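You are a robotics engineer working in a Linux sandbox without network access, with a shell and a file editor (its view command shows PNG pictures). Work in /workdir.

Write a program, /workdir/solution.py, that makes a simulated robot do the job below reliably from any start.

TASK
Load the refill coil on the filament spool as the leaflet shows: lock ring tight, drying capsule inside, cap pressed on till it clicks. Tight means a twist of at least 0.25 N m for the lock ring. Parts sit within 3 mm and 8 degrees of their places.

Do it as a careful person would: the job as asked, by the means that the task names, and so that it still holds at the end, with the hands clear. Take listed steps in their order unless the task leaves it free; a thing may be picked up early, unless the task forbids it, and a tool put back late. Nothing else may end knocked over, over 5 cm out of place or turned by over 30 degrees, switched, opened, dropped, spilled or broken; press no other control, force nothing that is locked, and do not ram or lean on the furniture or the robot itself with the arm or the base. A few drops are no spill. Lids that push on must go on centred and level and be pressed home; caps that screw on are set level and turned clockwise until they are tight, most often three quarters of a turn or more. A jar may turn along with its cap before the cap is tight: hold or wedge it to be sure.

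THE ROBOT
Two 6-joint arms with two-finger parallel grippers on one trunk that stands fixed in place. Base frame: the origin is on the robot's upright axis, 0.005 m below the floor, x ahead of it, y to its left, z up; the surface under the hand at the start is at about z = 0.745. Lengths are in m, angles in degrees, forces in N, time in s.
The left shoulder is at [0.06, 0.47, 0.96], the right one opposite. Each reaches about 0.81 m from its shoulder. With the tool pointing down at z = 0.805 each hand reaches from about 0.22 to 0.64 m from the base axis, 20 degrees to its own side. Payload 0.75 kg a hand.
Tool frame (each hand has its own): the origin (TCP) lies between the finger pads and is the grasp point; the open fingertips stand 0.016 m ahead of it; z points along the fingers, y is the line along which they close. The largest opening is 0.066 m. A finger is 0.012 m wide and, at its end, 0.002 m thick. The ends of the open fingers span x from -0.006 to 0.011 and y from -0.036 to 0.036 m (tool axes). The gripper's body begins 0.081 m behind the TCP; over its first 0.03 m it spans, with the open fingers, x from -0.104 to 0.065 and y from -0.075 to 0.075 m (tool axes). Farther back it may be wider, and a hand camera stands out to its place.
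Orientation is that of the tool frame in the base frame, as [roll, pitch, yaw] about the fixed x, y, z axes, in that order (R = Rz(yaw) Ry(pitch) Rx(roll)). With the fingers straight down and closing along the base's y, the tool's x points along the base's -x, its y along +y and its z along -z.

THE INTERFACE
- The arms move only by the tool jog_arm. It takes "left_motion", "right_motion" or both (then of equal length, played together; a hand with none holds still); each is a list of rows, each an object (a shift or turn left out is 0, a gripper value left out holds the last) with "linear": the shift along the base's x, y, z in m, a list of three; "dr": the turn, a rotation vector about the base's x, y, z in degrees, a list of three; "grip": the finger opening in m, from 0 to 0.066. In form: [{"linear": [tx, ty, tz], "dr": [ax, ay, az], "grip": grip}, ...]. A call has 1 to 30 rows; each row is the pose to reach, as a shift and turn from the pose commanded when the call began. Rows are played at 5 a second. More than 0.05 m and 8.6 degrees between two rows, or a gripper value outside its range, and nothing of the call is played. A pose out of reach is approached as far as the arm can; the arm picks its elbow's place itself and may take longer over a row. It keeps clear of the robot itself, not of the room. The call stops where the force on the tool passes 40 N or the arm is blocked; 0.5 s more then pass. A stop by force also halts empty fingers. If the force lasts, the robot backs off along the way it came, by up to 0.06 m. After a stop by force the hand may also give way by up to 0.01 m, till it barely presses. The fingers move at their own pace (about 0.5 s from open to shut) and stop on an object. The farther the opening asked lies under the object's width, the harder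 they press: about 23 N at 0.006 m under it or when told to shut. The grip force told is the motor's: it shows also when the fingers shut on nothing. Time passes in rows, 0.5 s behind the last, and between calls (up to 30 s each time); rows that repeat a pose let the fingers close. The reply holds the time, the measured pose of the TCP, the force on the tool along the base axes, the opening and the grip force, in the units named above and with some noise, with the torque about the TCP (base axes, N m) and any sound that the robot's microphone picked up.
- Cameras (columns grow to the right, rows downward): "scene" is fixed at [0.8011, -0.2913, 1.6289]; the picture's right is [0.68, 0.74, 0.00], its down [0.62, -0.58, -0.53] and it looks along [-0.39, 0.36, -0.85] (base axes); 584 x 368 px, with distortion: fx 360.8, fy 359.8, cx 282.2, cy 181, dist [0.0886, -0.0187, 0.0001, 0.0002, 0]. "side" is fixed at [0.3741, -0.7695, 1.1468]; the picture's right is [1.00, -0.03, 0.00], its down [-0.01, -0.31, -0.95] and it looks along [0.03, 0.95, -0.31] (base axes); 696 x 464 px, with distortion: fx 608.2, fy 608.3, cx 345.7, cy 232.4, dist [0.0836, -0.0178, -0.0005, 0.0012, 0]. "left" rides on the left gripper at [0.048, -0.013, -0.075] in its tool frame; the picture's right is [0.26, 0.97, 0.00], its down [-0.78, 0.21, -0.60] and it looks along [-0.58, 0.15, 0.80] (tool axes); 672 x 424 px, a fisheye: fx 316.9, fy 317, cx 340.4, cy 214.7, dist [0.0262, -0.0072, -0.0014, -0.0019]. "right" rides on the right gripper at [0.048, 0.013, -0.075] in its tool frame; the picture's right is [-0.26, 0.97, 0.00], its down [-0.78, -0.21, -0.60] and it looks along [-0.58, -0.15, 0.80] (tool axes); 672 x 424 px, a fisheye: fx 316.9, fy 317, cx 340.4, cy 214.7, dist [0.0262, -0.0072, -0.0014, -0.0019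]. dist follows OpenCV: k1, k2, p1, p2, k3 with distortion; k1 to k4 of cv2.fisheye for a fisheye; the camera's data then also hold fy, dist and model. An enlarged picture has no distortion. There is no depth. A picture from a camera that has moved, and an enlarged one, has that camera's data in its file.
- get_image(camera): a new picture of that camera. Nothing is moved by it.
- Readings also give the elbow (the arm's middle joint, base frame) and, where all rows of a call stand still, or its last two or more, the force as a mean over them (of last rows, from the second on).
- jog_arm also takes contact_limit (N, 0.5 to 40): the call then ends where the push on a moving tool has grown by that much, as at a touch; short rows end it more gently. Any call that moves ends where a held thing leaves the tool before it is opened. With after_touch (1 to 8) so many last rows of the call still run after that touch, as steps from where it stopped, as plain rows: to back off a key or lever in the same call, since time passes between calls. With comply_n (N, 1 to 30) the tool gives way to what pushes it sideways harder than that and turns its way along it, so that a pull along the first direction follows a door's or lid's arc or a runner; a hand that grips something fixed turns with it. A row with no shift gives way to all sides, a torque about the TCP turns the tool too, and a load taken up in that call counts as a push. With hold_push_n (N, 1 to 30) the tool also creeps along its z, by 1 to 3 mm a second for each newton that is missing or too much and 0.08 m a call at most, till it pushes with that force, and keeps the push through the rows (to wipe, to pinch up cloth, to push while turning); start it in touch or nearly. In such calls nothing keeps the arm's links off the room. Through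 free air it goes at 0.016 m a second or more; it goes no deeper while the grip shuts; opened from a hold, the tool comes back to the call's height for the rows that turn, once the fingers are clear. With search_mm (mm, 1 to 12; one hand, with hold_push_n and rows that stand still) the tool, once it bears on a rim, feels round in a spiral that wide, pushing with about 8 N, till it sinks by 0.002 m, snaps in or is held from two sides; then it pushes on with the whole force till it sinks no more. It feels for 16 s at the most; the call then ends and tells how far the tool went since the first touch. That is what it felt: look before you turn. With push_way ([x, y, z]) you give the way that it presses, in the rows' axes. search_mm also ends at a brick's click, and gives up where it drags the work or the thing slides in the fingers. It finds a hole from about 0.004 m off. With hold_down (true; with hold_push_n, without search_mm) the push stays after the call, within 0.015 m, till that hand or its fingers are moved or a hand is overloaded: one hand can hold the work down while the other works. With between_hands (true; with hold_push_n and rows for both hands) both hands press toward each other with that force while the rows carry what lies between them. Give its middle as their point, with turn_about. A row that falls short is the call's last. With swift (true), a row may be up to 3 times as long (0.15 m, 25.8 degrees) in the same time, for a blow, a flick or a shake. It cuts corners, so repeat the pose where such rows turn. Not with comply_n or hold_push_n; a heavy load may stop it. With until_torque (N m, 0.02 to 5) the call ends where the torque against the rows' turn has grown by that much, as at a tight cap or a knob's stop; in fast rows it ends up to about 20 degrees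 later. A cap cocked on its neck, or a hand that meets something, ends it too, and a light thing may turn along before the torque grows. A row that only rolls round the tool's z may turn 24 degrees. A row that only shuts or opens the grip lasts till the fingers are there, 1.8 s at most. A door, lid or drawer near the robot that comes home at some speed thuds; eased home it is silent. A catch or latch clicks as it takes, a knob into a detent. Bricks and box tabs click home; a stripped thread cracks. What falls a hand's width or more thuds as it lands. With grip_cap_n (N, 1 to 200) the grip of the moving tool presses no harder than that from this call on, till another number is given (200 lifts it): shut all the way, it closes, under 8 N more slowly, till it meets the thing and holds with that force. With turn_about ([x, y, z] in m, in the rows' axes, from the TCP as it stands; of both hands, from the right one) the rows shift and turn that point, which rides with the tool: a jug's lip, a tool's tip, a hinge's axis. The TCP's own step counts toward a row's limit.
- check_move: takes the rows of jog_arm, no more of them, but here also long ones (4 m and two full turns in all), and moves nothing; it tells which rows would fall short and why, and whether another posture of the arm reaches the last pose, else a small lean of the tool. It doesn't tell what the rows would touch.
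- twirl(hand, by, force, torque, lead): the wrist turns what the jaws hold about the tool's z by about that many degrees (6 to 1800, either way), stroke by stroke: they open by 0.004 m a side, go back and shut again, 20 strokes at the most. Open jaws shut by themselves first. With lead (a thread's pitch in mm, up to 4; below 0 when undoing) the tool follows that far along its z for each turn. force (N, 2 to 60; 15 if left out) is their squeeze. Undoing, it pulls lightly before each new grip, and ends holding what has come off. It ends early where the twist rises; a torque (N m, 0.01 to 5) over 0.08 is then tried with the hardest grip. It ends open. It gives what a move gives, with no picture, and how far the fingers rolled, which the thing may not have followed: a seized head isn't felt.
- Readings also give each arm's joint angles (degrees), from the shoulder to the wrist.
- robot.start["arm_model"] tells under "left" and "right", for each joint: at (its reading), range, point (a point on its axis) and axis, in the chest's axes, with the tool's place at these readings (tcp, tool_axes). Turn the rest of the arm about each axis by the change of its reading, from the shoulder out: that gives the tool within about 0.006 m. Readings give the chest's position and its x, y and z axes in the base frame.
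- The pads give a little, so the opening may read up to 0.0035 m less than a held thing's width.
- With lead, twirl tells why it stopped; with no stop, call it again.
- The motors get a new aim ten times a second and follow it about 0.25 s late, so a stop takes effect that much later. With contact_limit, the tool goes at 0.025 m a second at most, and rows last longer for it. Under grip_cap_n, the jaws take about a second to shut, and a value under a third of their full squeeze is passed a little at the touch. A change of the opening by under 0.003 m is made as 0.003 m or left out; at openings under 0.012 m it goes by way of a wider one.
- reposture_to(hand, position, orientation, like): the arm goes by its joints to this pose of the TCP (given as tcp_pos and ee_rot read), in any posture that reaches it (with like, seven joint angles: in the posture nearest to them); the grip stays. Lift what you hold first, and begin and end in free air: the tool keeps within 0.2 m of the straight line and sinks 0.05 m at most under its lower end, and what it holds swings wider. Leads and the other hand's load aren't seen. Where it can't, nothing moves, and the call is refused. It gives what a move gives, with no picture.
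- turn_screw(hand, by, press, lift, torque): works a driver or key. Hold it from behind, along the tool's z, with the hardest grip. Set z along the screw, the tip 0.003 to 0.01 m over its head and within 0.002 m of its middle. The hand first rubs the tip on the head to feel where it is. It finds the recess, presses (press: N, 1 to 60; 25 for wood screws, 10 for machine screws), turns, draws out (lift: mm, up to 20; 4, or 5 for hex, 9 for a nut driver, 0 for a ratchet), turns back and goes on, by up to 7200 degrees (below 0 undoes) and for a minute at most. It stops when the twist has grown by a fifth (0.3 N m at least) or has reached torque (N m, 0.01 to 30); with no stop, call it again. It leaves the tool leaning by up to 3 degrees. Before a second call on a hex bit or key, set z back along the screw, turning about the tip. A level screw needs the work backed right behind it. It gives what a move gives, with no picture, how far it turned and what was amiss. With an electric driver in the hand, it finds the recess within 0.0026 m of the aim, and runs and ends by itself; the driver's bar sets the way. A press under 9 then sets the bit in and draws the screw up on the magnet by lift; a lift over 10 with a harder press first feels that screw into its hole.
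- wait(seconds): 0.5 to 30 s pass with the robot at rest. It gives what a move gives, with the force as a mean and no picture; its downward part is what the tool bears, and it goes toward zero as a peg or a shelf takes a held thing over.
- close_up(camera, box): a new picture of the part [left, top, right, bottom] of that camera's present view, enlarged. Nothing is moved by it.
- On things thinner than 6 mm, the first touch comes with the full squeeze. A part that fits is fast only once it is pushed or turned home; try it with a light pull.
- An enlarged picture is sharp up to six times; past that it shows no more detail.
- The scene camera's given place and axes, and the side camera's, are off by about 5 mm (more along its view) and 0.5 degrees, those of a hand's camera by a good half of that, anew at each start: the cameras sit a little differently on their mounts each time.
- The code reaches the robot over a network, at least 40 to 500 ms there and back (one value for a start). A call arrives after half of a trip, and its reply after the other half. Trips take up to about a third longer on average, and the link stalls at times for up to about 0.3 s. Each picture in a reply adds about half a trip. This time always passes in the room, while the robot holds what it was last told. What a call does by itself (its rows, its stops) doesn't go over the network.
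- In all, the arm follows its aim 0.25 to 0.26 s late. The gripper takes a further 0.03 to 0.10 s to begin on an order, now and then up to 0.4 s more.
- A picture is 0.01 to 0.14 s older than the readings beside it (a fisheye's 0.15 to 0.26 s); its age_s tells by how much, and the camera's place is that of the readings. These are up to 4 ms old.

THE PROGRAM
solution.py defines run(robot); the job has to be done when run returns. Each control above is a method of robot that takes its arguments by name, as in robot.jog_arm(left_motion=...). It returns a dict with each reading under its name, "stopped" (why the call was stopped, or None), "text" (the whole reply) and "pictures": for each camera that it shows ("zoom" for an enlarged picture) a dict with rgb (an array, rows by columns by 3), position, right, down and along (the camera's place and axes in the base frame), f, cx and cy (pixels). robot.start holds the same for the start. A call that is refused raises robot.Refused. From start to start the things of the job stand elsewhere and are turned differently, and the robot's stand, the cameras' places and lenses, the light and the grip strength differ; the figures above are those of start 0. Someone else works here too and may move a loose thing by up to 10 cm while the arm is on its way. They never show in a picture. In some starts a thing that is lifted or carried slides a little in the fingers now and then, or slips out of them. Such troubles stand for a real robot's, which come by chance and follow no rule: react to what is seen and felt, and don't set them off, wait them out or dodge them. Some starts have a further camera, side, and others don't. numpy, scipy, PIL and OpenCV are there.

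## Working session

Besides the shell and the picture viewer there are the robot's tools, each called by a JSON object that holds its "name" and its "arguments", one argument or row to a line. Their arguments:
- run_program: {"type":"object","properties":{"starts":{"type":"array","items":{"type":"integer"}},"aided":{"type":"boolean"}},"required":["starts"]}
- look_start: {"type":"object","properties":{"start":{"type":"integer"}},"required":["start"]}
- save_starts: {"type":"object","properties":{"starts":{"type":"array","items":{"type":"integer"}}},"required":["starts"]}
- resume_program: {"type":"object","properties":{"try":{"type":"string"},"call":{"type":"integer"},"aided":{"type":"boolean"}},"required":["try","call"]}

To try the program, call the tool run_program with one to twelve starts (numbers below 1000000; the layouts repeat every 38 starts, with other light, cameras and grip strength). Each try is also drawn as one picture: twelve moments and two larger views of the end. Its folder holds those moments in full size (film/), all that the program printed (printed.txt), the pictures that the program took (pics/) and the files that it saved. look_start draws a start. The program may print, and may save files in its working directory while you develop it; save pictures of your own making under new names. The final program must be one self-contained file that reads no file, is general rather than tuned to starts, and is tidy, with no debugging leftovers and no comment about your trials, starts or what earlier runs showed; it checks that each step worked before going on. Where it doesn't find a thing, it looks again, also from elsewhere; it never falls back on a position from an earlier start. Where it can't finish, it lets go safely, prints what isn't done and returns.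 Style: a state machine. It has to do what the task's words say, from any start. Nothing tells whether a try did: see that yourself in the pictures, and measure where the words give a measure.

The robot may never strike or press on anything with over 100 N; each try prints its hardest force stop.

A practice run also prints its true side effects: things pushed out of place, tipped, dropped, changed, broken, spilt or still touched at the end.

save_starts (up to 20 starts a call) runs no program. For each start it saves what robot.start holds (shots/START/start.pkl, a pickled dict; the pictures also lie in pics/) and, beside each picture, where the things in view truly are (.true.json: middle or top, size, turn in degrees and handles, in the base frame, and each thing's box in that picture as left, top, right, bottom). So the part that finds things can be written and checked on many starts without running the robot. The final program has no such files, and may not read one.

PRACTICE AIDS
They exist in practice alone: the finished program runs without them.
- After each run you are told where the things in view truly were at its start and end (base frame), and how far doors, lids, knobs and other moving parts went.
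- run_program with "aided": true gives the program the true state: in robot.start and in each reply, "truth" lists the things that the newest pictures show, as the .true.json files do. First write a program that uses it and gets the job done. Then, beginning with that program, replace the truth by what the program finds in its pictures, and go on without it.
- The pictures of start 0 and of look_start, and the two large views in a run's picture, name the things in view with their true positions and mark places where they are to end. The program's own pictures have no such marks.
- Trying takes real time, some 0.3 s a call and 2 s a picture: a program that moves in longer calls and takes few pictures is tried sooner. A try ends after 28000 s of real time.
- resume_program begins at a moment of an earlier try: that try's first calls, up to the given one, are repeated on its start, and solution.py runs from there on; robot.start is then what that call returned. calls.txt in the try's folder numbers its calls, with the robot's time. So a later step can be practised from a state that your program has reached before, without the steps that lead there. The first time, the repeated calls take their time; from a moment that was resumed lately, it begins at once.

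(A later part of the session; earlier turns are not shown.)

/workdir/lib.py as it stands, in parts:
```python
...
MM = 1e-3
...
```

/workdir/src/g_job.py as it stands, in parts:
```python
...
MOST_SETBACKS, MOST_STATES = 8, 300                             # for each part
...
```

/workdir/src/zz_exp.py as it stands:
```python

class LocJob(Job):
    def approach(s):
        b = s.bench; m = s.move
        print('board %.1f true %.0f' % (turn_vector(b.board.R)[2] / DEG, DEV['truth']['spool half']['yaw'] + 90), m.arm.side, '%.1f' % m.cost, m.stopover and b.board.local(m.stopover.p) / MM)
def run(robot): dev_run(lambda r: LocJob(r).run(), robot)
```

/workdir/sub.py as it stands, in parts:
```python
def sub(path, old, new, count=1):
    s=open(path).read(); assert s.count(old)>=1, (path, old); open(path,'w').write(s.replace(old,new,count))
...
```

```bash
cd /workdir && cat src/g_job.py
```

```text
# ---------------------------------------------------------------------------------------------
# The job
# ---------------------------------------------------------------------------------------------

SIDESTEPS = np.array([0, 1.2, -1.2, 2.5, -2.5, 4, -4]) * MM     # tried in turn where a part is stuck
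MOST_SETBACKS, MOST_STATES = 8, 300                             # for each part

# Places to measure the spool from: back, up, tilt, yaw.
SPOOL_VIEWS = [(0.15, 0.2, 10 * DEG, 0), (0.06, 0.14, 30 * DEG, -40 * DEG),
               (0.06, 0.14, 30 * DEG, 40 * DEG), (0, 0.125, 25 * DEG, 0), (0, 0.115, 45 * DEG, 0)]


class Tightening:
    """What has been felt of the lock ring. Twists are in N m more than the loose ring takes."""
    BITING, LEAST, AIMED = 0.12, 0.3, 0.45
    MOST_STEPS = 450

    def __init__(self):
        self.torques = []
        self.twist = self.best = 0
        self.biting = False
        self.hard_strokes = 0

    def feel(self, torque):
        self.torques.append(torque)
        self.twist = torque - np.median(self.torques)
        self.best = max(self.best, self.twist)
        self.biting |= self.twist > self.BITING

    def new_stroke(self, seated):
        self.biting &= seated
        self.best *= seated
        self.hard_strokes += self.biting

    @property
    def step(self):
        return (2.5 if self.biting else 8) * DEG

    @property
    def press(self):
        """The force with which the hand is to press the spool down, so that it does not turn."""
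        return 7 + self.biting * (4 + min(self.hard_strokes, 5))

    @property
    def tight(self):
        return self.best > (self.AIMED if self.hard_strokes < 4 else self.LEAST)


class Job:
    """The state machine. Each state is a method that returns the next state, or raises Setback."""

    def __init__(self, robot):
        self.robot = robot
        self.bench = Bench(robot)
        self.planner = Planner(self.bench)
        self.part = None        # the part in work
        self.move = None        # how it is being moved
        self.arm = self.bench.arms[0]
        self.held = None        # its pose in the tool frame, while it is gripped
        self.place = None       # the tool's pose for setting it down
        self.states = 0         # passed through with this part
        self.setbacks = 0       # with this part
        self.retried = False    # whether there has been one with the present hold
        self.tightening = Tightening()

    def run(self):
        state = self.survey
        while state is not None:
            dev_log("##", state.__name__)  # DEV
            self.states += 1
            if self.setbacks > MOST_SETBACKS or self.states > MOST_STATES:
                state = self.give_up
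            try:
                state = state()
            except (Setback, self.robot.Refused) as setback:
                print(f"{state.__name__}: {setback}")
                dev_log("#### SETBACK", setback)  # DEV
                self.setbacks += 1
                state = self.recover

    # Getting ready

    def survey(self):
        """Finds the spool."""
        bench = self.bench
        self.park()
        for camera in itertools.chain.from_iterable(self.vantages()):
            found = bench.search_spool(camera)
            if found is not None:
                bench.spool = bench.board = Pose(found.p)
                return self.calibrate
        raise Setback("the spool is not to be seen")

    def calibrate(self):
        """Measures the spool from several sides, which tells how far the joints' readings err."""
        bench = self.bench
        bench.sightings.clear()
        for arm in bench.arms:
            self.take_arm(arm)
            finger_views = []
            for number, way in enumerate(SPOOL_VIEWS):
                arm.travel(self.planner.viewpoint(arm, bench.spool.p, *way))
                view = arm.look()
                bench.sight_spool(arm, view, (8 if number else 15) * MM)
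                view.pose = (arm.tool @ arm.mount).inverse() @ view.pose
                view.clear[:] = 1
                finger_views.append(view)
                if number == 2:
                    bench.find_fingers(arm, finger_views)
                bench.calibrate()
        self.park()
        bench.align(bench.lookouts, 12 * MM)
        bench.see_board()
        return self.next_part

    def next_part(self):
        if not self.bench.loose:
            return self.finish
        self.part = self.bench.loose[0]
        self.states = self.setbacks = 0
        self.planner.shunned.clear()
        return self.locate if self.part.pose is None else self.plan

    def locate(self):
        """Finds the spool and the parts that are not on it yet."""
        bench, part = self.bench, self.part
        self.park()
        for other in bench.loose:
            other.pose, other.certainty = None, 0
        bench.watch_spool(bench.onlookers(self.arm) + [self.arm])
        for cameras in self.vantages():
            views = [camera.look() for camera in cameras]
            for other in bench.loose:
                if other.certainty <= bench.SURE:
                    bench.search(other, cameras, views)
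            if all(other.certainty > bench.SURE for other in bench.loose):
                break
        if part.pose is None:
            raise Setback(f"the {part.name} is not to be seen")
        return self.plan

    # Picking up

    def plan(self):
        self.part.doubted += (self.part.place,)
        self.move = self.planner.transfer(self.part)
        dev_move(self)  # DEV
        self.take_arm(self.move.arm)
        return self.sight

    def sight(self):
        """Measures the spool with the hand that is to work, and sets the other cameras by that."""
        arm, bench = self.arm, self.bench
        planned, up = bench.spool.p, bench.safe_height - bench.level
        arm.grip = WIDE_OPEN
        arm.travel(self.planner.viewpoint(arm, planned, 0.03, up, 25 * DEG))
        bench.watch_spool([arm] + bench.onlookers(arm))
        if norm(bench.spool.p - planned) > 12 * MM:
            return self.plan
        if bench.see_stem(arm):
            bench.align(bench.onlookers(arm))
        return self.approach

    def approach(self):
        """Brings the hand near the part and measures it; plans anew if it lies otherwise."""
        arm, part, pick = self.arm, self.part, self.move.pick
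        planned = part.pose
        arm.grip = part.opening
        arm.travel(pick.shifted(UP * (self.bench.safe_height - pick.p[2]) - 0.1 * pick.axis * FLAT))
        if not self.bench.examine(arm, part):
            raise Setback(f"the {part.name} is not where it was")
        part.doubted = ()
        if norm(part.pose.p - planned.p) > 12 * MM or part.pose.axis @ planned.axis < 0.995:
            return self.plan
        return self.grip

    def grip(self):
        arm, part = self.arm, self.part
        for height, speed in ((35 * MM, 0.1), (5 * MM, 0.05)):
            arm.glide(self.grasp_pose().shifted(UP * height), speed, free=height > 10 * MM)
            self.measure(part.pose, 2 * MM, 2 * DEG)
        goal = self.grasp_pose()
        self.planner.shunned.append(goal)
        part.handled = True
        self.reach(goal)
        self.close_on_part()
        self.place, self.move.pick, self.retried = arm.tool, arm.tool, False
        return self.insert if self.engaged else self.draw_in

    def draw_in(self):
        """Slides the part nearer if it is too heavy to be lifted where it lies."""
        arm, part = self.arm, self.part
        way = arm.way_in(part.weight, part.pose.p)
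        if way.any():
            arm.load = 0
            arm.glide(arm.tool.shifted(way), 0.03, free=False)
            arm.load = -part.weight
        self.move.pick, self.move.origin = arm.tool, part.pose.shifted(way)
        return self.lift

    def lift(self):
        self.raise_part()
        self.measure_held()
        return self.carry

    def carry(self):
        """Takes the part over its place, and makes sure of where that is."""
        arm, part, bench = self.arm, self.part, self.bench
        target = self.target
        self.place = self.planner.placing(arm, part, self.held, target)
        if self.place is None:
            raise Setback(f"the {part.name} cannot be set down as it is held")
        self.hover()
        self.measure_held()
        if self.move.stopover is not None:
            return self.set_down
        if not ((part.small and bench.see_stem(arm)) or bench.watch_spool(bench.onlookers(arm))):
            raise Setback("the spool is not to be seen")
        return self.insert if norm(self.target.p - target.p) < 5 * MM else self.carry

    def put_back(self):
        """Takes the part back to where it came from, to be gripped anew."""
        move = self.move
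        move.stopover = move.origin
        self.place = self.planner.placing(self.arm, self.part, self.held, move.origin)
        if self.place is None:
            self.place, move.stopover = move.pick, move.pick @ self.held
        self.hover()
        return self.set_down

    # Putting on

    def set_down(self):
        self.hold_at(20 * MM)
        self.lower(self.feel_weight(20 * MM))
        self.let_go()
        return self.locate

    def insert(self):
        """Lowers the part along the stem, and rocks it loose wherever it binds."""
        part, bench = self.part, self.bench
        deep_enough = part.slides_to - part.seat
        if self.height < bench.top - part.seat:
            weight = 0.6 - part.weight
        else:
            weight = self.feel_weight(bench.top - part.seat + 18 * MM)
            self.hold_at(part.entry - part.seat + 4 * MM)
        aside = np.cross(UP, unit((bench.spool.p - self.arm.chain.shoulder) * FLAT))
        lowest, centre, stuck = self.height, bench.spool, 0
        while True:
            self.lower(weight)
            if self.height < deep_enough:
                self.see_held(3 * MM, 4 * DEG)
            if self.height < deep_enough:
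                return self.screw if part.fastening == "thread" else self.release
            if self.height < lowest - 2 * MM:
                lowest, centre, stuck = self.height, bench.spool, 0
            elif stuck == len(SIDESTEPS):
                bench.spool = centre
                raise Setback(f"the {part.name} does not go on")
            else:
                bench.spool, stuck = centre.shifted(aside * SIDESTEPS[stuck]), stuck + 1
                self.hold_at(self.height + 3 * MM)
                self.see_held(3 * MM, 4 * DEG)
            self.rock(min(lowest, self.height) - 4 * MM, 1 + 0.15 * stuck)

    def screw(self):
        """Turns the ring clockwise until it is tight, the fingers slip or the arm is at its end."""
        arm, felt = self.arm, self.tightening
        start = self.tool_for(self.height, like=arm.tool)
        sweep = -self.planner.sweep(arm, start, -1)
        arm.load = felt.press
        arm.glide(start, free=False)
        angle, firm_steps = 0, 0
        while angle < sweep - DEG and firm_steps < 6:
            step, arm.load = min(sweep - angle, felt.step), felt.press
            felt.feel(self.twist(start, angle, step))
            if felt.tight:
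                print(f"The lock ring took a twist of {felt.best:.2f} N m.")
                return self.release
            angle += step
            firm_steps += felt.twist > 1.5 * felt.BITING
        if len(felt.torques) > felt.MOST_STEPS:
            raise Setback("the lock ring does not get tight")
        return self.regrip

    def regrip(self):
        """Lets the ring go, swings the hand back and takes the ring again, by other corners."""
        arm, bench, felt = self.arm, self.bench, self.tightening
        self.open_hand()
        self.measure_on_spool()
        felt.new_stroke(seated=self.part.pose.p[2] < self.target.p[2] + 2.5 * MM)
        start = self.grasp_pose(like=arm.tool).shifted(UP * 4 * MM)
        back = self.planner.sweep(arm, start, 1) - felt.hard_strokes % 4 * 8 * DEG
        turns = spin(UP, back * eased(4 + int(abs(back) / (4 * DEG))))
        arm.follow(arm.chain.joints(start.turned(turns, bench.spool.p)))
        self.measure_on_spool()
        self.reach(self.grasp_pose(like=arm.tool))
        self.close_on_part()
        return self.screw

    def release(self):
        self.let_go()
        return self.press if self.part.fastening == "click" else self.inspect

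    def press(self):
        """Presses on the cap with the shut fingers, harder and harder until it clicks."""
        arm, part = self.arm, self.part
        self.measure_on_spool()
        touch = self.planner.poke(arm, part.pose.at(part.shape.height))
        arm.set_grip(0)
        arm.glide(touch.shifted(UP * 8 * MM))
        arm.load_point = FINGERTIP
        for force in range(0, 43, 6):
            arm.load = force
            arm.glide(touch, 0.02, free=False)
            dev_log("   pressed", arm.load, arm.force, (arm.tool.p - touch.p) / MM)  # DEV
            if (arm.clicks and force > 10) or arm.force[2] > 30:
                break
        arm.load = 0
        arm.rise_to(self.bench.safe_height)
        arm.set_grip(WIDE_OPEN)
        return self.inspect

    def inspect(self):
        """Checks that the part sits where it belongs."""
        part, bench = self.part, self.bench
        self.measure_on_spool()
        off = part.pose.p - bench.on_spool(part.seat).p
        dev_log("   OFF", part.name, off / MM, angle_between(part.pose.axis, UP) / DEG)  # DEV
        if norm(off) > 2.7 * MM or angle_between(part.pose.axis, UP) > 4 * DEG:
            raise Setback(f"the {part.name} is not seated")
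        if part.fastening == "click" and not self.arm.clicks and off[2] > 1.3 * MM:
            raise Setback(f"the {part.name} has not clicked")
        bench.mounted.append(part)
        return self.next_part

    # Ending

    def recover(self):
        """Goes on from wherever a setback has left things."""
        part = self.part
        if part is None:
            return self.survey
        if self.carrying:
            self.arm.load = -part.weight
            state, self.retried = self.put_back if self.retried else self.lift, True
            return state
        self.let_go()
        return self.locate

    def finish(self):
        self.park()
        print("The spool is loaded.")

    def give_up(self):
        """Sets down what is carried, clears the hands and tells what is left."""
        steps = [self.put_back, self.set_down] if self.carrying else []
        for step in steps + [self.let_go, self.park]:
            with suppress(Setback, self.robot.Refused):
                step()
        print("Not done:", ", ".join(part.name for part in self.bench.loose) or "parking the arms")

    # What the states share

    @property
    def target(self):
        stopover = self.move.stopover
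        return self.bench.on_spool(self.part.seat) if stopover is None else stopover

    @property
    def height(self):
        """How high the held part is over its target."""
        return self.arm.tool.apply(self.held.p)[2] - self.target.p[2]

    @property
    def engaged(self):
        """Whether the held part is so far on the stem that it would stay there."""
        foot = self.arm.tool.apply(self.held.p) - self.bench.spool.p
        return self.bench.on_stem(self.part) and foot[2] < STEM.height - 2 * MM

    @property
    def carrying(self):
        """Whether a part is in the fingers that would fall if they opened."""
        return (self.held is not None and self.part.fills(self.arm.opening) and not self.engaged
                and norm(self.arm.tool.p - self.move.pick.p) > 15 * MM)

    def park(self):
        for arm in self.bench.arms:
            arm.park()

    def take_arm(self, arm):
        for other in self.bench.arms:
            if other is not arm:
                other.park()
        self.arm = arm

    def vantages(self):
        """Gives lists of cameras: those at rest first, then a hand's from place after place."""
        yield self.bench.lookouts
        for arm in self.bench.arms:
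            self.take_arm(arm)
            for x, share in ((0.5, 0), (0.3, 0), (0.35, 0.7), (0.6, 0.7)):
                place = np.array([x, share * arm.chain.shoulder[1], self.bench.level])
                arm.travel(self.planner.viewpoint(arm, place, 0.12, 0.2, 5 * DEG))
                yield [arm]

    def grasp_pose(self, like=None):
        """The planned grasp on the part as it lies now, turned round it to be most like a pose."""
        like = self.move.pick if like is None else like
        tools = spun(self.part.pose, self.move.grasp, np.arange(360) * DEG)
        return tools[np.einsum("nij,ij->n", tools.R, like.R).argmax()]

    def tool_for(self, height, like=None):
        """The tool pose that holds the part square and that high over its target."""
        planned = (self.place if like is None else like) @ self.held
        R = swing(planned.axis, self.target.axis) @ planned.R
        return Pose(self.target.p + UP * height, R) @ self.held.inverse()

    def reach(self, goal):
        """Lowers the open hand to a grasp, and makes sure that it has got there."""
        arm = self.arm
        arm.glide(goal, 0.02, free=False)
        short = arm.tool.p[2] - goal.p[2]
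        if short > 1.5 * MM:
            arm.glide(goal.shifted(-UP * min(short, 4 * MM)), 0.02, free=False)
        if arm.tool.p[2] - goal.p[2] > 4.5 * MM:
            raise Setback(f"something keeps the fingers from the {self.part.name}")

    def close_on_part(self):
        arm, part = self.arm, self.part
        held = arm.tool.inverse() @ part.pose
        arm.set_grip(0)
        dev_log("   width", arm.opening / MM, "off", (held.inverse().p - spun(Pose(), self.move.grasp, np.arange(360) * DEG).p[np.einsum("nij,ij->n", spun(Pose(), self.move.grasp, np.arange(360) * DEG).R, held.inverse().R).argmax()]) / MM)  # DEV
        if not part.fills(arm.opening):
            raise Setback(f"the fingers have not got the {part.name}")
        self.held, arm.clicks = held, 0
        arm.load, arm.load_point = -part.weight, held.p

    def raise_part(self):
        """Takes the held part up to where it can be carried."""
        arm, part = self.arm, self.part
        height = self.bench.carry_level + part.grip_height + 10 * MM
        if arm.burden(part.weight, arm.tool.apply(self.held.p)) > 1.02:
            arm.tuck()
        elif arm.tool.p[2] < height - 15 * MM:
            arm.rise_to(height)

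    def hover(self):
        """Takes the held part high over its target."""
        grip_height = self.part.grip_height
        self.raise_part()
        self.arm.travel(self.tool_for(self.bench.carry_level + grip_height
                                      - self.target.at(grip_height)[2]))

    def measure(self, guess, spread, lean):
        if not self.bench.see(self.arm, self.part, guess, spread, lean):
            raise Setback(f"the {self.part.name} is not where it was")

    def see_held(self, spread, lean):
        """Measures how the part sits in the fingers. Returns whether that worked."""
        seen = self.bench.see(self.arm, self.part, self.arm.tool @ self.held, spread, lean)
        if seen:
            self.held = self.arm.tool.inverse() @ self.part.pose
        return seen

    def measure_held(self):
        """Measures the held part, and once more if it has slid."""
        before = self.held
        if not (self.see_held(3 * MM, 4 * DEG) or self.see_held(7 * MM, 12 * DEG)):
            raise Setback(f"the {self.part.name} has shifted in the fingers")
        if norm(self.held.p - before.p) > 3 * MM:
            self.see_held(3 * MM, 4 * DEG)

    def measure_on_spool(self):
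        """Measures the spool and the part that is on its stem."""
        arm, part, bench = self.arm, self.part, self.bench
        self.measure(part.pose, 3 * MM, 2 * DEG)
        if not bench.see_stem(arm):
            bench.spool = bench.spool.shifted((part.pose.p - bench.spool.p) * FLAT)

    def hold_at(self, height, free=False):
        """Moves the held part to that height over its target."""
        self.arm.glide(self.tool_for(height), 0.03, free, point=self.held.p)
        dev_log("   h %.0f" % (height / MM), "miss", (self.arm.tool.apply(self.held.p) - self.target.p - UP * height) / MM, "F", self.arm.force, "w %.1f" % (self.arm.opening / MM))  # DEV

    def feel_weight(self, height):
        """The upward force that is read while the part sinks through free air from that height."""
        forces = []
        for step in (1, 2, 3):
            self.hold_at(height - step * 4 * MM, free=True)
            forces.append(self.arm.force[2])
        return np.median(forces)

    def lower(self, weight):
        """Lowers the held part step by step until it bears on something."""
        for height in np.arange(self.height - 5 * MM, -25 * MM, -5 * MM):
            self.hold_at(height)
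            if (self.height - height) / (6 * MM) + (self.arm.force[2] - weight) / 8 > 1:
                return

    def rock(self, height, size):
        """Rubs the held part to and fro while it bears lightly on what stops it."""
        arm = self.arm
        middle = self.tool_for(height)
        out = unit((middle.p - arm.chain.shoulder) * FLAT)
        phase = np.linspace(0, np.pi, 25)[1:, None]
        shifts = size * MM * np.sin(phase) ** 0.5 * (
            2.5 * np.sin(6 * phase) * out + 1.5 * np.sin(4 * phase) * np.cross(UP, out))
        path = arm.chain.joints(Pose.batch([middle.shifted(shift) for shift in shifts]))
        arm.follow(arm.sparing(path, middle.apply(self.held.p)), free=False)
        dev_log("   rocked", self.height / MM, arm.force)  # DEV

    def twist(self, start, angle, step):
        """Turns the held ring clockwise by one more step. Returns the torque that it takes."""
        arm, axis = self.arm, self.bench.spool.p
        arm.follow(arm.chain.joints(start.turned(spin(UP, -angle - step * eased(4)), axis)), False)
        dev_log("   twist %.0f" % ((angle + step) / DEG), (arm.torque + np.cross(arm.tool.p - axis, arm.force))[2], "F", arm.force, "miss", (arm.tool.apply(self.held.p) - start.apply(self.held.p)) / MM, arm.opening / MM, [DEV['truth'].get(n, {}).get('yaw') for n in ('lock ring', 'spool half', 'spool flange')])  # DEV
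        return (arm.torque + np.cross(arm.tool.p - axis, arm.force))[2]

    def open_hand(self):
        """Stops pressing and opens the fingers."""
        arm = self.arm
        if self.held is not None:
            self.part.pose = arm.tool @ self.held
        arm.load, self.held = 0, None
        arm.glide(arm.tool, free=False)
        arm.set_grip(WIDE_OPEN if self.part is None else self.part.opening)

    def let_go(self):
        self.open_hand()
        self.arm.rise_to(self.bench.safe_height)


def run(robot):
    Job(robot).run()
```

```bash
cd /workdir && python3 - <<'E'
from sub import *
sub('src/g_job.py','SIDESTEPS = np.array([0, 1.2, -1.2, 2.5, -2.5, 4, -4]) * MM     # tried in turn where a part is stuck\nMOST_SETBACKS, MOST_STATES = 8, 300                             # for each part',
'SIDESTEPS = np.array([0, 1.2, -1.2, 2.5, -2.5, 4, -4]) * MM     # tried where a part is stuck\nMOST_SETBACKS, MOST_STATES = 8, 300                             # for each part')
E
cp zz_full.py src/zz_exp.py && ./build.sh dev && cp -r src src_ctx5 && cat src/z_dev.py src/zz_exp.py lg.sh && cat src/f_bench.py
```

```text
import pickle
np.set_printoptions(precision=2, suppress=True, linewidth=200)
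DEVLOG = []
DEV = {'n': 0, 'truth': {}, 'calls': 0, 'lines': []}
def dev_log(*a): DEV['lines'].append('%3d ' % DEV['calls'] + ' '.join(str(round(x, 3)) if isinstance(x, float) else str(x) for x in a))
def dev_reply(arm, reply):
    DEVLOG.append((arm.side, arm.aim.copy(), arm.read.copy(), arm.offsets.copy(), {k: v for k, v in reply.items() if k != 'pictures'}, DEV['calls']))
    odd = [l for l in reply['text'].split('\n') if not l.startswith(('time', 'left_', 'right_', 'chest', 'stops so far', 'left joints', 'right joints')) or 'reach' in l]
    if odd or reply['stopped']: dev_log('   !!', reply['time'], arm.side, reply['stopped'], odd)
def dev_fit(name, views, f, ref=None):
    ims = []
    for view in views:
        im = np.clip(view.rgb[..., ::-1], 0, 255).astype(np.uint8).copy()
        e = cv2.morphologyEx(view.clear, cv2.MORPH_GRADIENT, np.ones((2, 2), np.uint8)); im[e > 0] = (255, 255, 0)
        if hasattr(f, 'debug'):
            probes, found, off, pred = f.debug; a = 0
            for p in probes:
                if p.view is view:
                    for uv, ac, ok, m in zip(p.uv, p.across, found[a:], pred[a:]):
                        cv2.circle(im, tuple(np.round((uv + ac * m) * 8).astype(int)), 12, (0, 255, 0) if ok else (255, 0, 255), -1, cv2.LINE_AA, 3)
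                a += p.count
        ims.append(np.pad(im, ((0, max(v.rgb.shape[0] for v in views) - len(im)), (0, 0), (0, 0))))
    DEV['n'] += 1
    cv2.imwrite('f%03d.jpg' % DEV['n'], np.hstack(ims))
    t = DEV['truth'].get({'stem': 'spool half', 'stack': 'spool half'}.get(name, name.replace('search ', '')))
    dev_log('  f%03d' % DEV['n'], name, 'sup %.2f n %d col %.2f err %.2f' % (f.support, f.count, f.colouring, f.error / MM), 'p', (f.pose.p - (0 if ref is None else ref.p)) / MM, 'lean', f.pose.axis[:2] / DEG,
            *(('T', t['centre'], t['tilt'], t['yaw']) if t else ()))
class Spy:
    def __init__(s, robot): s.robot = robot; s.start = robot.start; s.Refused = robot.Refused
    def __getattr__(s, name):
        def call(**kw):
            DEV['calls'] += 1
            r = getattr(s.robot, name)(**kw)
            for t in r.get('truth') or []: DEV['truth'][t['name']] = t
            return r
        return call
def dev_run(body, robot):
    import traceback
    try: body(Spy(robot))
    except Exception: dev_log(traceback.format_exc()); print(traceback.format_exc()[-600:])
    open('log.txt', 'w').write('\n'.join(DEV['lines']) + '\n'); pickle.dump(DEVLOG, open('log.pkl', 'wb'))


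def dev_move(job):
    m = job.move
    dev_log('==', job.part.name, m.arm.side, 'cost', m.cost, 'tilt', angle_between(m.grasp.axis, -UP) / DEG, m.arm.chain.joints(m.pick) / DEG, 'from', job.part.pose.p / MM, job.part.pose.axis, *(() if m.stopover is None else ('STOPOVER', m.stopover.p / MM, m.stopover.axis)))

_fit = fit
def fit(*a):
    DEV['fit'] = None; f = _fit(*a)
    if DEV['fit']: f.debug = DEV['fit']
    return f
_best = Bench.best_stance
def _bs(self, part, views, poses):
    fits = _best(self, part, views, poses)
    for view, found in zip(views, fits): dev_fit("search " + part.name, [view], found)
    return fits
Bench.best_stance = _bs
def run(robot): dev_run(lambda r: Job(r).run(), robot)
#!/bin/bash
# lg.sh [start] : log of the latest run of that start
cat $(ls -d /workdir/runs/*_start${1:-*} | tail -1)/log.txt


# ---------------------------------------------------------------------------------------------
# What is known of the bench
# ---------------------------------------------------------------------------------------------

class Bench:
    """The spool, the parts and the arms, and the looks that keep their poses up to date."""
    LIKELY, SURE = 0.42, 0.62               # certainties of a find
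    ON_BOARD = np.array([5, 5, 0.03]) * MM  # the spread of a guess that is known to stand on it

    def __init__(self, robot):
        self.arms = [Arm(robot, "left"), Arm(robot, "right")]
        self.lookouts = [Lookout(camera) for camera in (SceneCamera(robot), *self.arms)]
        self.parts = parts_in_order()
        self.mounted = []
        self.level = 0.75       # of the board: as the task gives it, until it has been measured
        self.spool = None
        self.board = None
        self.sightings = []

    @property
    def loose(self):
        return [part for part in self.parts if part not in self.mounted]

    @property
    def stack(self):
        """The shape of the spool with all that is on it."""
        return SPOOL.with_parts([(part.shape, part.seat) for part in self.mounted])

    @property
    def deck(self):
        """The uppermost wide thing of the spool: its shape, colour and height."""
        for part in reversed(self.mounted):
            if not part.small:
                return part.shape, part.colour, part.seat + part.patch
        return WHEEL, DARK, 4 * MM

    @property
    def top(self):
        return max([SPOOL.height] + [part.seat + part.shape.height for part in self.mounted])

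    @property
    def carry_level(self):
        return self.level + self.top + 20 * MM

    @property
    def safe_height(self):
        """At this height of the tool an empty hand is clear of everything on the board."""
        tops = [pose.apply(shape.hull())[:, 2].max() for shape, pose in self.bodies()]
        return max([self.carry_level, *tops]) + 35 * MM

    @property
    def holder(self):
        """The capsule's holder, which is a part of the board."""
        return Obstacle(Pose(self.board.apply(Board.HOLDER)), 15 * MM, 14 * MM)

    def on_spool(self, height):
        return self.spool.shifted(UP * height)

    def on_stem(self, part):
        return norm((part.pose.apply(part.shape.pivot) - self.spool.p) * FLAT) < (
            22 * MM if part.grip_offset else 10 * MM) and part.pose.axis[2] > 0.8

    def obstacles(self, taken):
        found = [Obstacle(pose, shape.radius, shape.height) for shape, pose in self.bodies(taken)]
        return found + [Obstacle(self.spool, SPOOL.radius, self.deck[2] - 10 * MM),
                        Obstacle(self.spool, 0, STEM.height - 20 * MM)]

    def room(self, part, places):
        """How much room a part would have round it at these places."""
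        distances = [thing.distance(places) for thing in self.obstacles(part)]
        return np.min(distances, axis=0) - part.size

    def bodies(self, but=None):
        """The shapes and poses of the loose parts."""
        return [(part.shape, part.pose) for part in self.loose
                if part is not but and part.pose is not None]

    def blockers(self, part, pose):
        """What may hide some of a part at this pose."""
        found = self.bodies(but=part)
        if part.has_holder and pose.axis[2] > 0.9:
            found.append((HOLDER, Pose(pose.p * FLAT + UP * self.level)))
        return found + [(self.stack, self.spool)]

    # Searching

    def search_spool(self, camera):
        """Looks for the spool anywhere in a camera's view."""
        shape, colour, height = self.deck
        for place in likely_places([camera.look()], shape, colour, self.level + height)[:5]:
            found = self.see_stack(camera, Pose(place + UP * self.level), 12 * MM)
            if found is not None:
                return found
        return None

    def stances(self, part, place):
        """The poses that a part may be in if its colour shows at this place."""
        away = (place - self.spool.p) * FLAT
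        near = norm(away) < SPOOL.radius + part.shape.radius + 15 * MM
        levels = [0, self.deck[2]] if near and part.small else [0]
        leans = [(0, 0)] if part.reversible else [(0, 0), (np.pi, 0)]
        if part.small:
            leans += [(90 * DEG, heading) for heading in SPINS[::3]]
        elif near:
            leans += [(lean * DEG, np.arctan2(away[1], away[0])) for lean in (20, 40, 60)]
        poses = [resting(part.shape, place * FLAT + UP * (self.level + level), *lean)
                 for level in levels for lean in leans if norm(away) > STEM.radius]
        middle = part.shape.middle_of(part.colour)
        poses = [pose.shifted((place - pose.at(middle)) * FLAT) for pose in poses]
        if norm(away) < SPOOL.radius:
            poses += [self.on_spool(h) for h in np.arange(part.seat, self.top + 5 * MM, 10 * MM)]
        return poses

    def best_stance(self, part, views, poses):
        """A fit for each view, from that one of these poses which suits the views best."""
        trials = [[fit(part.shape, [view], pose, np.array([10, 10, 5]) * MM, 10 * DEG,
                       self.blockers(part, pose)) for view in views] for pose in poses]
        return max(trials, key=lambda fits: sum(found.merit for found in fits))

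    def search(self, part, cameras, views):
        """Looks for a part anywhere in these views, and keeps the surest find so far."""
        ground = self.level + self.deck[2] * (norm(MAP - self.spool.p * FLAT) < SPOOL.radius + 0.01)
        places = [*likely_places(views, part.shape, part.colour, ground[..., None] + part.patch)]
        if part.colour == self.deck[1]:
            places = [p for p in places if norm(p - self.spool.p * FLAT) > 1.3 * SPOOL.radius]
        for place in places[:3] + [self.spool.p * FLAT] * part.handled:
            around = Pose(place + UP * self.level)
            close = [camera.look(around.apply(part.shape.hull(45 * MM)))
                     for camera, view in zip(cameras, views) if view.shows(view.project(around.p))]
            trust = 0.8 if any(norm(place - other) < 0.04 for other in part.doubted) else 1
            fits = self.best_stance(part, close, self.stances(part, place))
            for found in sorted(fits, key=lambda found: -found.certainty ** 4 / found.error):
                if trust * found.certainty > max(part.certainty, self.LIKELY):
                    part.pose, part.certainty = found.pose, trust * found.certainty
                if part.certainty > self.SURE:
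                    return

    # Measuring

    def onlookers(self, busy):
        """The cameras that stay at rest while this arm works."""
        return [lookout for lookout in self.lookouts[::-1] if lookout.camera is not busy]

    def see_stack(self, camera, guess, spread):
        """The spool's pose as a camera finds it near the guess, if it does."""
        view = camera.look(guess.apply(self.stack.hull(2 * np.max(spread))))
        found = fit(self.stack, [view], guess, spread, 3 * np.max(spread), self.bodies())
        dev_fit("stack", [view], found, guess)  # DEV
        if found.good(0.5) and not self.mounted:
            stem = fit(STEM, [view], found.pose, 0.5 * MM, 0.3 * DEG, self.bodies())
            dev_log("  stem support", stem.support, stem.count)  # DEV
            if not stem.good(0.35, 15):
                return None
        return found.pose if found.good(0.5) else None

    def see_stem(self, arm):
        """Measures the spool's place by its stem from close by. Returns whether that worked."""
        view = arm.look(self.on_spool(0.03).apply(STEM.hull(12 * MM) * (1, 1, 0.7)))
        blockers = self.bodies() + [(part.shape, self.on_spool(part.seat)) for part in self.mounted]
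        found = fit(STEM, [view], self.spool, 2 * MM, 0.1 * DEG, blockers)
        dev_fit("stem", [view], found, self.spool)  # DEV
        if found.good(0.5, 60):
            self.spool = Pose(found.pose.at(STEM.height) - UP * STEM.height)
        return found.good(0.5, 60)

    def align(self, lookouts, spread=ON_BOARD):
        """Corrects these cameras' places, so that they show the spool where it was measured."""
        for lookout in lookouts:
            found = self.see_stack(lookout, Pose(self.spool.p * FLAT + UP * self.level), spread)
            if found is not None:
                lookout.shift += self.spool.p * FLAT + UP * self.level - found.p

    def watch_spool(self, cameras):
        """Looks whether the spool has been moved, and where to. Returns whether it was seen."""
        for widely, camera in itertools.product((False, True), cameras):
            guess = self.search_spool(camera) if widely else self.spool
            found = guess and self.see_stack(camera, Pose(guess.p * FLAT + UP * self.level),
                                             self.ON_BOARD)
            if found:
                if norm((found.p - self.spool.p) * FLAT) > 2.5 * MM:
                    self.spool = Pose(found.p)
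                return True
        return False

    def see_board(self):
        """Measures how the board is turned about the spool."""
        views = [lookout.look() for lookout in self.lookouts]
        trials = [[fit(Board(), [view], Pose(self.spool.p, spin(UP, angle)), 2 * MM, DEG)
                   for view in views] for angle in np.arange(-16, 17, 2) * DEG]
        fits = max(trials, key=lambda fits: sum(found.count for found in fits))
        for view, found in zip(views, fits): dev_fit("work board", [view], found, self.spool); dev_log("   turn", turn_vector(found.pose.R)[2] / DEG)  # DEV
        best = max(fits, key=lambda found: found.count)
        self.board = Pose(self.spool.p, spin(UP, turn_vector(best.pose.R)[2]))

    def examine(self, arm, part):
        """Finds out with a hand's camera how a part lies. Returns whether it is there."""
        view = arm.look(part.pose.apply(part.shape.hull(30 * MM)))
        found, = self.best_stance(part, [view], [part.pose] + self.stances(part, part.place))
        if found.certainty > self.LIKELY:
            part.pose = found.pose
        return found.certainty > self.LIKELY

    def see(self, arm, part, guess, spread, lean):
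        """Measures a part with a hand's camera. Returns whether it is near the guess."""
        view = arm.look(guess.apply(part.shape.hull(3 * spread)))
        found = fit(part.shape, [view], guess, spread, lean, self.blockers(part, guess))
        dev_fit(part.name, [view], found, guess)  # DEV
        if found.good():
            part.pose = found.pose
        return found.good()

    # Calibrating the arms

    def find_fingers(self, arm, views):
        """Measures how the camera sits on the hand, from views given in the tool frame."""
        found = fit(Fingers(arm.opening), views, Pose(), 2.5 * MM, 0.3 * DEG)
        dev_fit("fingers", views, found)  # DEV
        if not found.good(0.35):
            raise Setback(f"the {arm.side} camera does not show the fingers")
        arm.mount = Pose(Fingers.pivot - found.pose.apply(Fingers.pivot))

    def sight_spool(self, arm, view, spread):
        """Measures the bare spool with a hand's camera, to learn from it about the arm."""
        rough = fit(SPOOL, [view], self.spool, spread, 6 * spread)
        dev_fit("spool", [view], rough)  # DEV
        pose = rough.pose if rough.good(0.55) else self.search_spool(arm)
        if pose is None:
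            raise Setback("the spool is not where it was")
        views = [arm.look(pose.apply(shape.hull(5 * MM))) for shape in (SPOOL, STEM)]
        found = fit(SPOOL, views, pose, 1.5 * MM, 0.7 * DEG)
        dev_fit("spool", views, found)  # DEV
        if found.good(0.5):
            self.sightings.append((arm, arm.read, (arm.tool @ arm.mount).inverse() @ found.pose))

    def calibrate(self):
        """Finds the joints' offsets and the spool's place that agree best with all sightings."""
        doubt = np.r_[[15 * MM] * 3, np.tile(np.array([2, 1, 1, 4, 2, 3, 0.3, 0.3, 0.3]) * DEG, 2)]
        tips = [arm.mount.apply(Fingers.pivot) for arm in self.arms]

        def misses(x):
            self.spool = Pose(self.board.p + x[:3] * doubt[:3])
            for arm, tip, values in zip(self.arms, tips, (x * doubt)[3:].reshape(2, 9)):
                R = turn(values[6:])
                arm.offsets, arm.mount = values[:6], Pose(tip - R @ Fingers.pivot, R)
            found = [x]
            for arm, read, seen in self.sightings:
                pose = arm.chain.tool(read + arm.offsets) @ arm.mount @ seen
                found += [(pose.at(0.06) - self.spool.at(0.06)) / (0.5 * MM),
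                          pose.axis[:2] / (0.2 * DEG)]
            return np.concatenate(found)

        left = misses(least_squares(misses, np.zeros(len(doubt)), loss="soft_l1", f_scale=2).x)
        dev_log("calib", self.spool.p / MM, [a.offsets / DEG for a in self.arms], left[21:].std(), abs(left).max())  # DEV
        self.level = self.spool.p[2]
        if np.abs(left[3:]).max() > 6:
            raise Setback("the spool has moved while it was measured")
```

{"name": "run_program", "arguments": {
  "starts": [93,94,98,92,100,87],
  "aided": true
}}

```text
start 93: the program ran to its end; ended at 1087 s after 574 calls; force stops 0; side effects: none; picture: runs/028_start93/film.png
truly, at the start (base frame, m): refill coil middle [0.552, 0.086, 0.761], turned 117.0 degrees; spool flange middle [0.588, -0.355, 0.753], turned -59.0 degrees; drying capsule middle [0.456, -0.088, 0.775], turned 53.0 degrees; lock ring middle [0.429, -0.182, 0.748], turned -155.0 degrees; stem cap middle [0.339, -0.21, 0.752], turned -2.0 degrees; work board middle [0.527, -0.147, 0.744], turned -96.0 degrees; spool half middle [0.572, -0.152, 0.783], turned -96.0 degrees
truly, at the end (base frame, m): refill coil middle [0.567, -0.159, 0.765], turned -10.0 degrees; spool flange middle [0.567, -0.159, 0.79], turned -117.0 degrees; drying capsule middle [0.567, -0.159, 0.805], turned 45.0 degrees; lock ring middle [0.566, -0.159, 0.809], turned 158.0 degrees; stem cap middle [0.566, -0.159, 0.832], turned -105.0 degrees; spool half middle [0.566, -0.159, 0.783], turned -128.0 degrees; work board middle [0.528, -0.146, 0.744], turned -96.0 degrees
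The lock ring took a twist of 0.67 N m.
The spool is loaded.

start 94: the program ran to its end; ended at 1000 s after 586 calls; force stops 0; side effects: none; picture: runs/028_start94/film.png
truly, at the start (base frame, m): refill coil middle [0.548, 0.069, 0.76], turned -22.0 degrees; spool flange middle [0.525, -0.351, 0.751], turned -121.0 degrees; drying capsule middle [0.401, -0.058, 0.773], turned -7.0 degrees; lock ring middle [0.369, -0.128, 0.746], turned -94.0 degrees; stem cap middle [0.322, -0.211, 0.753], turned -22.0 degrees; work board middle [0.464, -0.125, 0.742], turned -94.0 degrees; spool half middle [0.509, -0.128, 0.781], turned -94.0 degrees; spool leaflet middle [0.788, -0.199, 0.864], turned -103.0 degrees
truly, at the end (base frame, m): refill coil middle [0.505, -0.132, 0.764], turned -26.0 degrees; spool flange middle [0.505, -0.131, 0.788], turned -103.0 degrees; drying capsule middle [0.506, -0.131, 0.803], turned -15.0 degrees; lock ring middle [0.505, -0.132, 0.807], turned -102.0 degrees; stem cap middle [0.505, -0.132, 0.83], turned 7.0 degrees; spool half middle [0.505, -0.132, 0.781], turned -98.0 degrees; work board middle [0.464, -0.125, 0.742], turned -94.0 degrees
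The lock ring took a twist of 0.47 N m.
The spool is loaded.

start 98: the program ran to its end; ended at 1046 s after 606 calls; force stops 0; side effects: none; picture: runs/028_start98/film.png
truly, at the start (base frame, m): refill coil middle [0.468, 0.117, 0.759], turned 79.0 degrees; spool flange middle [0.44, -0.311, 0.75], turned -95.0 degrees; drying capsule middle [0.36, -0.061, 0.772], turned -88.0 degrees; lock ring middle [0.317, -0.163, 0.745], turned 120.0 degrees; stem cap middle [0.322, -0.302, 0.752], turned -108.0 degrees; work board middle [0.411, -0.113, 0.741], turned -95.0 degrees; spool half middle [0.456, -0.117, 0.781], turned -95.0 degrees
truly, at the end (base frame, m): refill coil middle [0.453, -0.12, 0.763], turned 65.0 degrees; spool flange middle [0.453, -0.12, 0.787], turned -9.0 degrees; drying capsule middle [0.454, -0.12, 0.802], turned -98.0 degrees; lock ring middle [0.453, -0.121, 0.806], turned 133.0 degrees; stem cap middle [0.453, -0.121, 0.829], turned -35.0 degrees; spool half middle [0.453, -0.121, 0.781], turned -97.0 degrees; work board middle [0.411, -0.113, 0.741], turned -95.0 degrees
grip: the refill coil is not where it was
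carry: the right arm stopped: stopped in row 9 (right hand): the held thing left the tool; the commanded pose is now the measured one
The lock ring took a twist of 0.51 N m.
The spool is loaded.

start 92: the program ran to its end; ended at 967 s after 541 calls; force stops 0; side effects: none; picture: runs/028_start92/film.png
truly, at the start (base frame, m): refill coil middle [0.527, 0.152, 0.771], turned 165.0 degrees; spool flange middle [0.514, -0.308, 0.763], turned -169.0 degrees; drying capsule middle [0.426, -0.086, 0.785], turned -68.0 degrees; lock ring middle [0.404, -0.142, 0.758], turned 6.0 degrees; stem cap middle [0.305, -0.217, 0.761], turned 11.0 degrees; work board middle [0.491, -0.1, 0.754], turned -92.0 degrees; spool half middle [0.536, -0.102, 0.793], turned -92.0 degrees
truly, at the end (base frame, m): refill coil middle [0.528, -0.106, 0.775], turned -159.0 degrees; spool flange middle [0.528, -0.106, 0.8], turned -137.0 degrees; drying capsule middle [0.528, -0.106, 0.815], turned -68.0 degrees; lock ring middle [0.528, -0.106, 0.819], turned -18.0 degrees; stem cap middle [0.528, -0.106, 0.841], turned -89.0 degrees; spool half middle [0.528, -0.106, 0.793], turned -98.0 degrees; work board middle [0.491, -0.1, 0.754], turned -92.0 degrees
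The lock ring took a twist of 0.54 N m.
The spool is loaded.

start 100: the program ran to its end; ended at 1034 s after 601 calls; force stops 0; side effects: none; picture: runs/028_start100/film.png
truly, at the start (base frame, m): refill coil middle [0.541, 0.082, 0.768], turned -152.0 degrees; spool flange middle [0.561, -0.356, 0.759], turned -96.0 degrees; drying capsule middle [0.485, -0.116, 0.781], turned -102.0 degrees; lock ring middle [0.443, -0.207, 0.754], turned 20.0 degrees; stem cap middle [0.398, -0.289, 0.761], turned -129.0 degrees; work board middle [0.536, -0.157, 0.75], turned -96.0 degrees; spool half middle [0.581, -0.162, 0.789], turned -96.0 degrees
truly, at the end (base frame, m): refill coil middle [0.574, -0.168, 0.772], turned 163.0 degrees; spool flange middle [0.574, -0.168, 0.796], turned -82.0 degrees; drying capsule middle [0.574, -0.168, 0.811], turned -102.0 degrees; lock ring middle [0.574, -0.168, 0.815], turned 0.0 degrees; stem cap middle [0.574, -0.168, 0.838], turned -159.0 degrees; spool half middle [0.574, -0.168, 0.789], turned -102.0 degrees; work board middle [0.537, -0.157, 0.75], turned -96.0 degrees
The lock ring took a twist of 0.49 N m.
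The spool is loaded.

start 87: the program ran to its end; ended at 1003 s after 547 calls; force stops 0; side effects: none; picture: runs/028_start87/film.png
truly, at the start (base frame, m): refill coil middle [0.591, 0.153, 0.763], turned 43.0 degrees; spool flange middle [0.607, -0.262, 0.755], turned 80.0 degrees; drying capsule middle [0.439, 0.051, 0.777], turned -85.0 degrees; lock ring middle [0.444, -0.069, 0.75], turned -85.0 degrees; stem cap middle [0.372, -0.236, 0.754], turned -103.0 degrees; work board middle [0.538, -0.051, 0.746], turned -85.0 degrees; spool half middle [0.582, -0.048, 0.785], turned -85.0 degrees
truly, at the end (base frame, m): refill coil middle [0.567, -0.055, 0.767], turned 55.0 degrees; spool flange middle [0.567, -0.055, 0.792], turned 110.0 degrees; drying capsule middle [0.567, -0.055, 0.807], turned -93.0 degrees; lock ring middle [0.567, -0.055, 0.811], turned -82.0 degrees; stem cap middle [0.567, -0.055, 0.834], turned 156.0 degrees
The lock ring took a twist of 0.48 N m.
The spool is loaded.
```

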